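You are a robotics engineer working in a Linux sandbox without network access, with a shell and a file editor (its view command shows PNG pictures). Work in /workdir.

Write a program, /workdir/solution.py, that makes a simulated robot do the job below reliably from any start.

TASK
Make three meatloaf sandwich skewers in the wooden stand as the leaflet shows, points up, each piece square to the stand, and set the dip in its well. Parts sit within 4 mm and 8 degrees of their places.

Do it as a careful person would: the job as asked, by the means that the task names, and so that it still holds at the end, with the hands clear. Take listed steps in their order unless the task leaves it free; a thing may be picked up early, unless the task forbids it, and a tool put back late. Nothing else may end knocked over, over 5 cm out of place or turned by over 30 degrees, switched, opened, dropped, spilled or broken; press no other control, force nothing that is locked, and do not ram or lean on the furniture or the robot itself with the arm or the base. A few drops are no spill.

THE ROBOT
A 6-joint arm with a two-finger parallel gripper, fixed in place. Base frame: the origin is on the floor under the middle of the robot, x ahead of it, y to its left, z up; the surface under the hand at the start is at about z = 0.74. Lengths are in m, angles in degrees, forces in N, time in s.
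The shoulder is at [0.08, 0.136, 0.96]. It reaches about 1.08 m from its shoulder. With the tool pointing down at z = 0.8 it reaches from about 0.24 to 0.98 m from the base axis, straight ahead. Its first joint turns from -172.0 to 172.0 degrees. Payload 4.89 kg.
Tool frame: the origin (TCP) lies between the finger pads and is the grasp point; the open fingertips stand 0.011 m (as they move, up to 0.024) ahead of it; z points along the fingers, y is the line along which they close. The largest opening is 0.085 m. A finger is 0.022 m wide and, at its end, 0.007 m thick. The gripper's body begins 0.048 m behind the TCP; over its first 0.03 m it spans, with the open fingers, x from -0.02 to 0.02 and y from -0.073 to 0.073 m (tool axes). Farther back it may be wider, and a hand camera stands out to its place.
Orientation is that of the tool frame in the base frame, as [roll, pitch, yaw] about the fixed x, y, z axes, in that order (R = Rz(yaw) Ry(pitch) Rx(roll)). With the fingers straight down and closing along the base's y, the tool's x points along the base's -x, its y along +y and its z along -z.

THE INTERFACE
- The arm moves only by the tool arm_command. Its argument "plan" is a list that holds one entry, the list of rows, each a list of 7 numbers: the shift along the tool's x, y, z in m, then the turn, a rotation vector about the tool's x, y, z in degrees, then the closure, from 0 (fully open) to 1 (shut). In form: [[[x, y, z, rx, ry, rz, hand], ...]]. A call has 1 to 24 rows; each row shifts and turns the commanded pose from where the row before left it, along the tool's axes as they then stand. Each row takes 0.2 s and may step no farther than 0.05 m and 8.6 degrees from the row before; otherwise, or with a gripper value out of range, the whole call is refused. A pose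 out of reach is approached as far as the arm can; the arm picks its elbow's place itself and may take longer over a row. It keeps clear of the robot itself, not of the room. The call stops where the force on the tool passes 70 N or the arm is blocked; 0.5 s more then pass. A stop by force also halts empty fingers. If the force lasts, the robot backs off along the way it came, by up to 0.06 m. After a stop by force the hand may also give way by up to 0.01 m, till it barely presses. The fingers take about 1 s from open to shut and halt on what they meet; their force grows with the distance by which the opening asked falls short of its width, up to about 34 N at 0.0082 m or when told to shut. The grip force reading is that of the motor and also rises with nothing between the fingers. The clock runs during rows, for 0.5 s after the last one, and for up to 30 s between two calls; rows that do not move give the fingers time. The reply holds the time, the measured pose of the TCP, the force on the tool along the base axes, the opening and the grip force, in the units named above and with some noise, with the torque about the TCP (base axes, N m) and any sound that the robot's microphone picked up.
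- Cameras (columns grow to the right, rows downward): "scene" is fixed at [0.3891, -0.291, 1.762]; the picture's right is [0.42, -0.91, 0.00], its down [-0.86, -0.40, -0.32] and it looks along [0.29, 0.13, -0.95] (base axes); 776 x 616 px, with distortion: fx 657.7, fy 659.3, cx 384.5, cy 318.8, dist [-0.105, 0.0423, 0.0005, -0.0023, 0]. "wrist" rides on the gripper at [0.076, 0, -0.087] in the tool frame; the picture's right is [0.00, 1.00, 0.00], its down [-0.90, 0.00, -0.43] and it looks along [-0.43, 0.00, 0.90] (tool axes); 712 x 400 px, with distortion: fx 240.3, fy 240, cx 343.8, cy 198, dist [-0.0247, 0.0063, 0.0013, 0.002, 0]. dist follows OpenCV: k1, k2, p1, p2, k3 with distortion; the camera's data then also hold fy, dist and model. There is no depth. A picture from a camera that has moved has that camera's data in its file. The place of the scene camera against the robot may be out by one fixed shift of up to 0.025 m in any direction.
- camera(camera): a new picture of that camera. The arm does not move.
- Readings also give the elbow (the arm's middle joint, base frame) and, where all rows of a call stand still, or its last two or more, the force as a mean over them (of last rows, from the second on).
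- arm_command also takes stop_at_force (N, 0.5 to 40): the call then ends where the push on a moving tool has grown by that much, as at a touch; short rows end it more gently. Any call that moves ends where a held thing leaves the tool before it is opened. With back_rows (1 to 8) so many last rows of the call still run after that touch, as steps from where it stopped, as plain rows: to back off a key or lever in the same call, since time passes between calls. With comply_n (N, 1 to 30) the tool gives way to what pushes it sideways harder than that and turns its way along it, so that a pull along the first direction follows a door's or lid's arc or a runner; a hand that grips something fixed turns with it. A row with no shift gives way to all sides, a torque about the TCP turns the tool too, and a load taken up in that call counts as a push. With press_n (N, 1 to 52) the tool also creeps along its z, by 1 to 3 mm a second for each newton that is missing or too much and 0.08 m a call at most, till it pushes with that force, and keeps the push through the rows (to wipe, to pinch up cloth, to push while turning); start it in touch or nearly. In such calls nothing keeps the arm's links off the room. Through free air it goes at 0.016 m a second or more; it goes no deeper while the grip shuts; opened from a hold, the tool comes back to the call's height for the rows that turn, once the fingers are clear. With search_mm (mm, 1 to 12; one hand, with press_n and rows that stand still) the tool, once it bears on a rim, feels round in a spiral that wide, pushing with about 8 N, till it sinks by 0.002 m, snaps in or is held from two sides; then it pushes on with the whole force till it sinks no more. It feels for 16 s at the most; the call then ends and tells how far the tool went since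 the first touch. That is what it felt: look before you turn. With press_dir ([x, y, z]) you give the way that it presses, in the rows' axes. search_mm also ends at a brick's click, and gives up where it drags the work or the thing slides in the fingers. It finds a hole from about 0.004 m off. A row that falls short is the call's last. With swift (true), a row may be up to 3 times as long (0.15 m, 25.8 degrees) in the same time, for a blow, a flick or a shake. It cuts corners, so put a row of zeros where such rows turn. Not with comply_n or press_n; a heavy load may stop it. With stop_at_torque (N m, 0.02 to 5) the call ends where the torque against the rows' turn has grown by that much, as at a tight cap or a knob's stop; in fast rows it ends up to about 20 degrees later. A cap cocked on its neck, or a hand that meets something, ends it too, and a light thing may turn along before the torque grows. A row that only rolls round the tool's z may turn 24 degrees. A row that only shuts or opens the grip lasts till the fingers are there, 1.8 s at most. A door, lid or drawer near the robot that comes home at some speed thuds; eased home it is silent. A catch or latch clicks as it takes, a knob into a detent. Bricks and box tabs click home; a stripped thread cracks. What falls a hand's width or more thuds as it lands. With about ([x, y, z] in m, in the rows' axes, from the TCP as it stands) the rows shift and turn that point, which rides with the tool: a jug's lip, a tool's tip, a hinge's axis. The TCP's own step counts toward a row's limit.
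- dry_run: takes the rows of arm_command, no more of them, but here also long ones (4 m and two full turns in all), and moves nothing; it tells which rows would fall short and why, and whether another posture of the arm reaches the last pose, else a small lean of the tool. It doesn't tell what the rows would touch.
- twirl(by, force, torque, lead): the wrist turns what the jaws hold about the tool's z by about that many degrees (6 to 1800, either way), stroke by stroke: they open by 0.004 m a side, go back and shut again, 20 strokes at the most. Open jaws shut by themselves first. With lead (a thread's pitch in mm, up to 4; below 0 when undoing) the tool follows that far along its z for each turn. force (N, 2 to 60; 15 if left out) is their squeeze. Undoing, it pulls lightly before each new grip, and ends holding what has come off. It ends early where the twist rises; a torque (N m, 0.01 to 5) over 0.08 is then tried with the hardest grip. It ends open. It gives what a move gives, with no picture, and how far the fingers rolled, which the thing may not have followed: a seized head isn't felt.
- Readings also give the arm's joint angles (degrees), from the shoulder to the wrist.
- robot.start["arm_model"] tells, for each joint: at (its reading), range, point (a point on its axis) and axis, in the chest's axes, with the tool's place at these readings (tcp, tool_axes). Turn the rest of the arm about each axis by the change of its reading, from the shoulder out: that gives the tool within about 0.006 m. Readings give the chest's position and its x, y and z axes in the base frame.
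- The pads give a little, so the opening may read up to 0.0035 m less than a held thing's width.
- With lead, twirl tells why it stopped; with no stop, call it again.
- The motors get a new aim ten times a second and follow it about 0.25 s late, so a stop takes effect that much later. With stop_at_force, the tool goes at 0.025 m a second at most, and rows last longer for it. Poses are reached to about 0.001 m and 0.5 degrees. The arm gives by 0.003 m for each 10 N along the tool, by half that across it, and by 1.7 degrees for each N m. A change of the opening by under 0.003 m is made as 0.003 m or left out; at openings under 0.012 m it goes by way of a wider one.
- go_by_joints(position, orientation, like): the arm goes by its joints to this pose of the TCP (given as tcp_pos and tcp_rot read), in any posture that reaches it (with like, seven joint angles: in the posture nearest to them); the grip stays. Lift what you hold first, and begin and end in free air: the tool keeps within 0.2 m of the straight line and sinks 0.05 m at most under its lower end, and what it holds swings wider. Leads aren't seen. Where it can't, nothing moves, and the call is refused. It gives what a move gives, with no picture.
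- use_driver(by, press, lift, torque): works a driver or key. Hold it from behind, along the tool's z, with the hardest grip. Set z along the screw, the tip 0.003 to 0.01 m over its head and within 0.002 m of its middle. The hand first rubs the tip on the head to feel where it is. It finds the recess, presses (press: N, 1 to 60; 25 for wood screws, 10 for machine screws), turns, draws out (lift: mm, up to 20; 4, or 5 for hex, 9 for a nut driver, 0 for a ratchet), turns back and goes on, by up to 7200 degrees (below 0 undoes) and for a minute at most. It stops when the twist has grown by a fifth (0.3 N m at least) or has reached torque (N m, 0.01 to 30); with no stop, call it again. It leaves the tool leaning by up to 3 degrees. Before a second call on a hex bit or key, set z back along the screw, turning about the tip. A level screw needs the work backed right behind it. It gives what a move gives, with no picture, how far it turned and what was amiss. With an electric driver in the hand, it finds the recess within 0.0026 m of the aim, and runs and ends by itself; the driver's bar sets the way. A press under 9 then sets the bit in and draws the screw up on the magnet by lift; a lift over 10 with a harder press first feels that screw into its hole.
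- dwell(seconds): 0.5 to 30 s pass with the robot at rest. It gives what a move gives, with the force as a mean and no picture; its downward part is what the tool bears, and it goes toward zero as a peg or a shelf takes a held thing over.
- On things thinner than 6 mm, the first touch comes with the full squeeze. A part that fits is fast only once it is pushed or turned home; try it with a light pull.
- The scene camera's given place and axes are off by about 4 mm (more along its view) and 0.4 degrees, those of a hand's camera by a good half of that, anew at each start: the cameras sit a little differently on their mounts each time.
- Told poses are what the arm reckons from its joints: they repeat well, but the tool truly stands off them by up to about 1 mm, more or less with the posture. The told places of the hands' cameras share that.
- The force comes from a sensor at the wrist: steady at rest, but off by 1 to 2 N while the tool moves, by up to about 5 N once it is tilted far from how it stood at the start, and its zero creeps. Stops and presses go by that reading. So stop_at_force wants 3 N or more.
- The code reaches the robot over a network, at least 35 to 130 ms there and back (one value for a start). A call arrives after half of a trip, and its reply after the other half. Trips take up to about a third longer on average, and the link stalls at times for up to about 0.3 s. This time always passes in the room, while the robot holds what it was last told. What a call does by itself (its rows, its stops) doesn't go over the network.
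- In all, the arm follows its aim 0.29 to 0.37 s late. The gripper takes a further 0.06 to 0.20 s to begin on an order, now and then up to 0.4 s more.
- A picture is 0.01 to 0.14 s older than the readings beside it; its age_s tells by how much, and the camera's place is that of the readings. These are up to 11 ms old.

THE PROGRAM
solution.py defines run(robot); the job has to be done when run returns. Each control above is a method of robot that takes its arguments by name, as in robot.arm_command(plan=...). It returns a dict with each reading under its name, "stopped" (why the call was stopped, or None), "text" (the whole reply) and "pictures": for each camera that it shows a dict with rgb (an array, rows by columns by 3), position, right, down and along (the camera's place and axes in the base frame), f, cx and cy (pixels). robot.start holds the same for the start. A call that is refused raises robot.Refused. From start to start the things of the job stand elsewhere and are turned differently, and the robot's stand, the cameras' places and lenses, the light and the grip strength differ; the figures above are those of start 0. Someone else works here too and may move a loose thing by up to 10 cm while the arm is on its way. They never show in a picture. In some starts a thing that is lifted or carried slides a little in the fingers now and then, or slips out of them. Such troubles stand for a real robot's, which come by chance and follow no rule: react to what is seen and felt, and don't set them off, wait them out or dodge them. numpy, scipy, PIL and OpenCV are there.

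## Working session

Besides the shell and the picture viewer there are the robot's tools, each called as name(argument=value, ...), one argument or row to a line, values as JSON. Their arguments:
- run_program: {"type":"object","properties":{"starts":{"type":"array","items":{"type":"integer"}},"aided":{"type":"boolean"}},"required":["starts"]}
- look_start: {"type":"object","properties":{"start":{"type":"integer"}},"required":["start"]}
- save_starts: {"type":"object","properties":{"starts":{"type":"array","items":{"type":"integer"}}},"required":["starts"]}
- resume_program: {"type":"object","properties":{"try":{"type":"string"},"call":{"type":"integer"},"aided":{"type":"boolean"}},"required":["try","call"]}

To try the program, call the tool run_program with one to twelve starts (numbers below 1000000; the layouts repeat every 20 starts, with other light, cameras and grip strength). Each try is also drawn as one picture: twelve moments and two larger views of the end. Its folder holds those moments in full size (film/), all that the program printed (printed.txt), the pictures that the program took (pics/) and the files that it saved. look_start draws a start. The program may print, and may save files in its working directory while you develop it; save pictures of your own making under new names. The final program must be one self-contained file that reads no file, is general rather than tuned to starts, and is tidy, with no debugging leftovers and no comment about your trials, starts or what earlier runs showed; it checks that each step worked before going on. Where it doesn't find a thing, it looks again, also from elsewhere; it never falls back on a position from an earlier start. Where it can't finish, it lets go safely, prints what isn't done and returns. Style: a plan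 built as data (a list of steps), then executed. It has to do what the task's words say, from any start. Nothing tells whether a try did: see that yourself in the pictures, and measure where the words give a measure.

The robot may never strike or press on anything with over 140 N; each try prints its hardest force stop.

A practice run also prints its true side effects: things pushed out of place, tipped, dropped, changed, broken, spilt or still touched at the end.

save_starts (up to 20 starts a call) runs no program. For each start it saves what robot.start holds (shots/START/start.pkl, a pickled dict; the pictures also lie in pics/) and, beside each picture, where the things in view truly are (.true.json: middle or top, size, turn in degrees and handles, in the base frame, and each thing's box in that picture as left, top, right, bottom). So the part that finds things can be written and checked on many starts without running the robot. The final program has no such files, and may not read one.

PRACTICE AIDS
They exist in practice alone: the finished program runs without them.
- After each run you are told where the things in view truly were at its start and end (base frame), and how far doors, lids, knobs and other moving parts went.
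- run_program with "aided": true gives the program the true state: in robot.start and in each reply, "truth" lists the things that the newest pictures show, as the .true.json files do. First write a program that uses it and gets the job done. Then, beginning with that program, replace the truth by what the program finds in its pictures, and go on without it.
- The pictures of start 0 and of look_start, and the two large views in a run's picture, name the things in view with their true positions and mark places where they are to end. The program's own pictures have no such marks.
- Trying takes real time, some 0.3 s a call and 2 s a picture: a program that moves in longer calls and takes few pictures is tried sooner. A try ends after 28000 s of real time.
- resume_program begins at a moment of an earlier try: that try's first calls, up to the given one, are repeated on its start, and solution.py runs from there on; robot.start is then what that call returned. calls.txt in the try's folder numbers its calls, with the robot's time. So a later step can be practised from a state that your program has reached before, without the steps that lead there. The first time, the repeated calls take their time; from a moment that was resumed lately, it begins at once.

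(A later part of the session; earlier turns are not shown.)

View /workdir/w/m0.png

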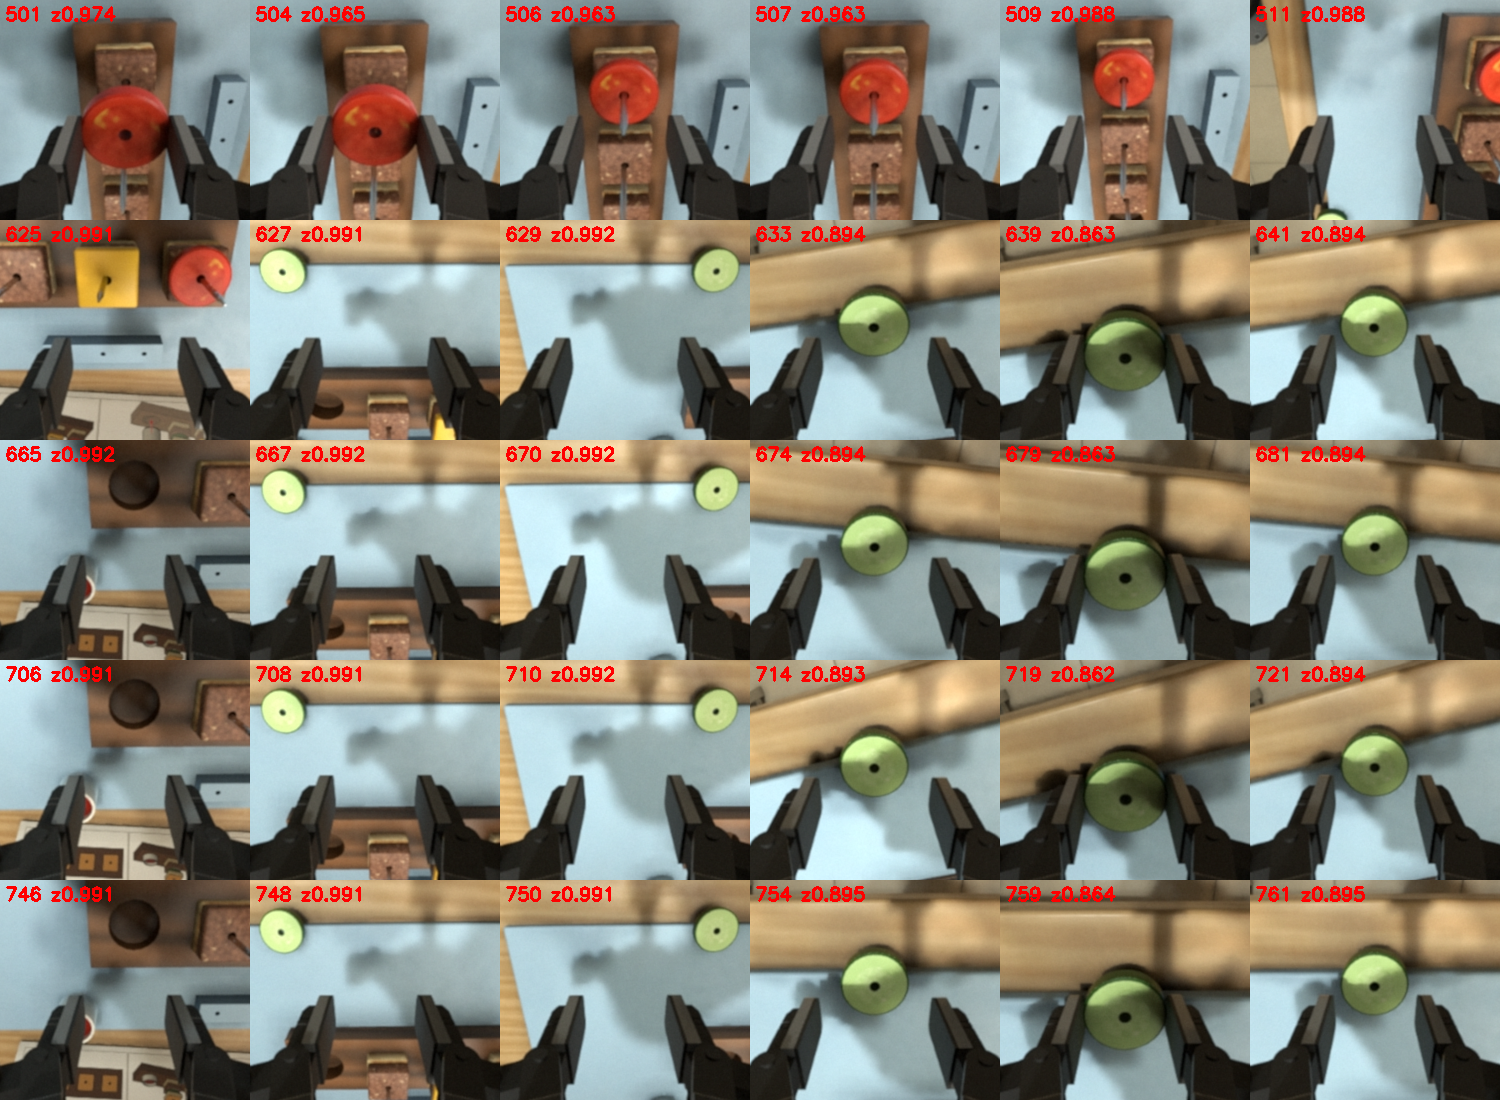

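```bash
cd /workdir && for k in tomato cucumber; do echo $k; for f in runs/0[01]*/full.txt runs/02[0-3]*/full.txt; do grep -h "grip $k" $f | awk -v r=$(echo $f | cut -c6-8) '{printf "%s[%s %s %s] ", (NR==1?r:""),$5,$6*1000,$7}'; done | cut -c1-1500; echo; done; grep -h "^TOMATO\|^CUCUMBER" w/src_v[1-5]/a_head.py | cut -c1-90
```

```text
tomato
011[42.7 42.9 1.2] [41.5 42.1 2.5] [40.8 41.6 1.8] [39.8 39.7 2.8] [42.7 43.2 1.2] [41.5 42.1 0.1] [40.0 41.3 2.4] [42.7 43.2 1.2] [41.5 42.4 2.2] [40.7 41.3 1.4] [39.6 39.2 2.1] [42.7 43.2 0.6] [41.3 42.1 2.3] [40.5 41.3 1.8] [39.6 40 1.7] [42.7 43.2 0.6] [41.3 42.1 2.2] [40.5 45.1 1.7] [42.7 43.2 2.0] [41.8 42.9 1.3] [40.7 41.3 2.0] [39.8 39.2 1.8] 011[42.7 43.2 1.9] [41.8 40.3 1.9] [40.8 41.6 2.7] 011[42.7 43.6 1.6] [41.7 42 1.1] [40.5 41.6 2.2] [39.6 40 1.7] [42.7 42 2.4] [42.0 41.6 2.6] [41.3 42.4 1.6] [40.2 40.8 1.6] [42.7 43.6 2.2] [41.9 42.8 1.7] [40.9 41.6 0.4] [42.7 42.8 0.6] [41.3 41.6 0.6] [39.9 40.8 0.6] [42.7 42.8 0.1] [41.1 42.4 1.8] [40.2 40.8 2.1] 011[42.7 43.2 1.5] [41.6 42.4 0.9] [40.3 41.3 1.6] [42.7 43.2 0.1] [41.1 41.5 1.7] [40.1 39.6 2.2] [42.7 42.8 1.0] [41.5 42.4 0.1] [39.9 39.1 2.5] [42.7 43.9 0.9] [41.4 42.4 0.9] [40.1 41.3 1.5] [42.7 43.7 1.9] [41.8 42 1.8] [40.8 41.5 1.5] [39.7 40.4 2.7] [42.7 43.9 1.7] [41.7 42.4 2.3] [40.9 41.3 0.3] 011[42.7 43 1.8] [41.7 42 2.2] [40.9 41.6 2.4] [40.2 40.9 1.8] [42.7 43 2.6] [42.0 42.7 2.0] [41.1 40.3 2.3] [40.3 41.3 2.3] [39.6 39.5 2.5] [42.7 43 2.2] [41.9 42.7 2.2] [41.1 41.6 0.1] [42.7 43 1.8] [41.7 42.3 2.0] [40.8 40.3 1.6] [39.8 40.9 2.1] [42.7 43 1.6] [41.7 42.3 0.1] [40.1 40.9 2.3] [42.7 43 0.9] [41.4 42 0.1] [39.8 40.3 1.7] 011[42.7 43.2 1.9] [41.8 42.3 2.1] [40.9 43.2 0.4] [42.7 43.2 1.1] [41.5 40.3 1.2] [40.3 40.9 1.6] [42.7 42.9 1.5] [41.6 42 0.3] [40.1 40.3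 1.7] [42.7 42.9 1.2] [41.5 42 1.4] [40.4 40

cucumber
011[42.1 43.2 3.3] 015[42.0 42.9 1.2] 015[42.0 43.6 3.6] 015[42.0 43.7 3.7] 015[42.0 43.7 2.3] 015[42.0 43.3 1.9] 018[42.0 43.2 5.2] 018[42.0 43.2 1.3] 018[42.0 43 4.0] 018[42.0 43.7 2.8] 018[42.0 43.6 3.5] 018[42.0 43.2 3.1] [42.0 43.2 4.7] 019[42.0 42.1 1.0] 019[42.0 42.8 1.9] 019[42.0 43.7 3.3] 019[42.0 43.7 2.8] 019[42.0 43.5 4.2] 019[42.0 43.2 3.8] 019[42.0 42.8 1.9] 022[42.0 43.9 2.7] 022[42.0 42.8 2.0] 023[42.0 42.8 2.2] 

TOMATO = Kind("tomato", 0.046, 0.010, True, (0.95, -0.38), 1, 0.0427)
CUCUMBER = Kind("cucumber", 0.044, 0.010, True, (-0.11, -0.38), 1, 0.0421)
TOMATO = Kind("tomato", 0.046, 0.010, True, 1, (0.0441,), ((0.55, -0.12), (1.20, -0.54)))
CUCUMBER = Kind("cucumber", 0.044, 0.010, True, 1, (0.0420,), ((-0.07, -0.30), (-0.14, -0.
TOMATO = Kind("tomato", 0.046, 0.010, True, 1, (0.0441,), ((0.55, -0.12), (1.20, -0.54)))
CUCUMBER = Kind("cucumber", 0.044, 0.010, True, 1, (0.0420,), ((-0.07, -0.30), (-0.14, -0.
TOMATO = Kind("tomato", 0.046, 0.010, True, 1, (0.0441,), ((0.55, -0.12), (1.20, -0.54)))
CUCUMBER = Kind("cucumber", 0.044, 0.010, True, 1, (0.0420,), ((-0.07, -0.30), (-0.14, -0.
TOMATO = Kind("tomato", 0.046, 0.010, True, 1, (0.0441,), ((0.55, -0.12), (1.20, -0.54)))
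CUCUMBER = Kind("cucumber", 0.044, 0.010, True, 1, (0.0420,), ((-0.07, -0.30), (-0.14, -0.
```

```bash
cd /workdir && cmp solution.py w/final_v8.py && cmp solution.py runs/037_start133/solution.py && echo same && wc -l solution.py && python3 -m py_compile solution.py && grep -nE "open\(|pickle|np\.load|imread|imwrite|dbg|truth|start ?[0-9]" solution.py; ls runs | tail -15
```

```text
same
2239 solution.py
034_start124
035_start124
036_start124
037_start133
037_start134
037_start135
037_start136
037_start137
037_start138
037_start139
037_start140
037_start141
037_start142
037_start143
037_start144
```

```bash
cd /workdir && for d in $(ls -d runs/*start13[3-9] runs/*start14[0-4] 2>/dev/null); do echo "== $d"; cmp -s $d/solution.py solution.py && echo "(same program)"; cat $d/printed.txt | head -20; done
```

```text
== runs/037_start133
(same program)
thread cucumber on skewer 3 as layer 3: the fingers did not close on the cucumber
The three skewers and the dip are in the stand.
== runs/037_start134
(same program)
thread meatloaf on skewer 3 as layer 2: the meatloaf slipped out of the fingers
thread tomato on skewer 1 as layer 3: the tomato slipped out of the fingers
thread toast on skewer 2 as layer 4: the toast is not where it was
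The three skewers and the dip are in the stand.
== runs/037_start135
(same program)
The three skewers and the dip are in the stand.
== runs/037_start136
(same program)
The three skewers and the dip are in the stand.
== runs/037_start137
(same program)
thread tomato on skewer 1 as layer 3: the piece did not go over the skewer's point
free the hand: the tomato slipped out of the fingers
thread cucumber on skewer 3 as layer 3: the cucumber slipped out of the fingers
thread cucumber on skewer 3 as layer 3: the cucumber slipped out of the fingers
thread cucumber on skewer 3 as layer 3: the cucumber slipped out of the fingers
thread cucumber on skewer 3 as layer 3: the cucumber slipped out of the fingers
The three skewers and the dip are in the stand.
== runs/037_start138
(same program)
thread toast on skewer 1 as layer 1: the toast slipped out of the fingers
The three skewers and the dip are in the stand.
== runs/037_start139
(same program)
thread cucumber on skewer 3 as layer 3: the cucumber is not where it was
The three skewers and the dip are in the stand.
== runs/037_start140
(same program)
thread cucumber on skewer 3 as layer 3: the hold on the cucumber is too weak to carry it
The three skewers and the dip are in the stand.
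== runs/037_start141
(same program)
thread toast on skewer 3 as layer 1: the toast is not where it was
thread tomato on skewer 1 as layer 3: the hold on the tomato is too weak to carry it
The three skewers and the dip are in the stand.
== runs/037_start142
(same program)
thread tomato on skewer 1 as layer 3: the tomato is not where it was
The three skewers and the dip are in the stand.
== runs/037_start143
(same program)
thread meatloaf on skewer 3 as layer 2: the meatloaf slipped out of the fingers
thread toast on skewer 3 as layer 4: the toast slipped out of the fingers
The three skewers and the dip are in the stand.
== runs/037_start144
(same program)
The three skewers and the dip are in the stand.
```

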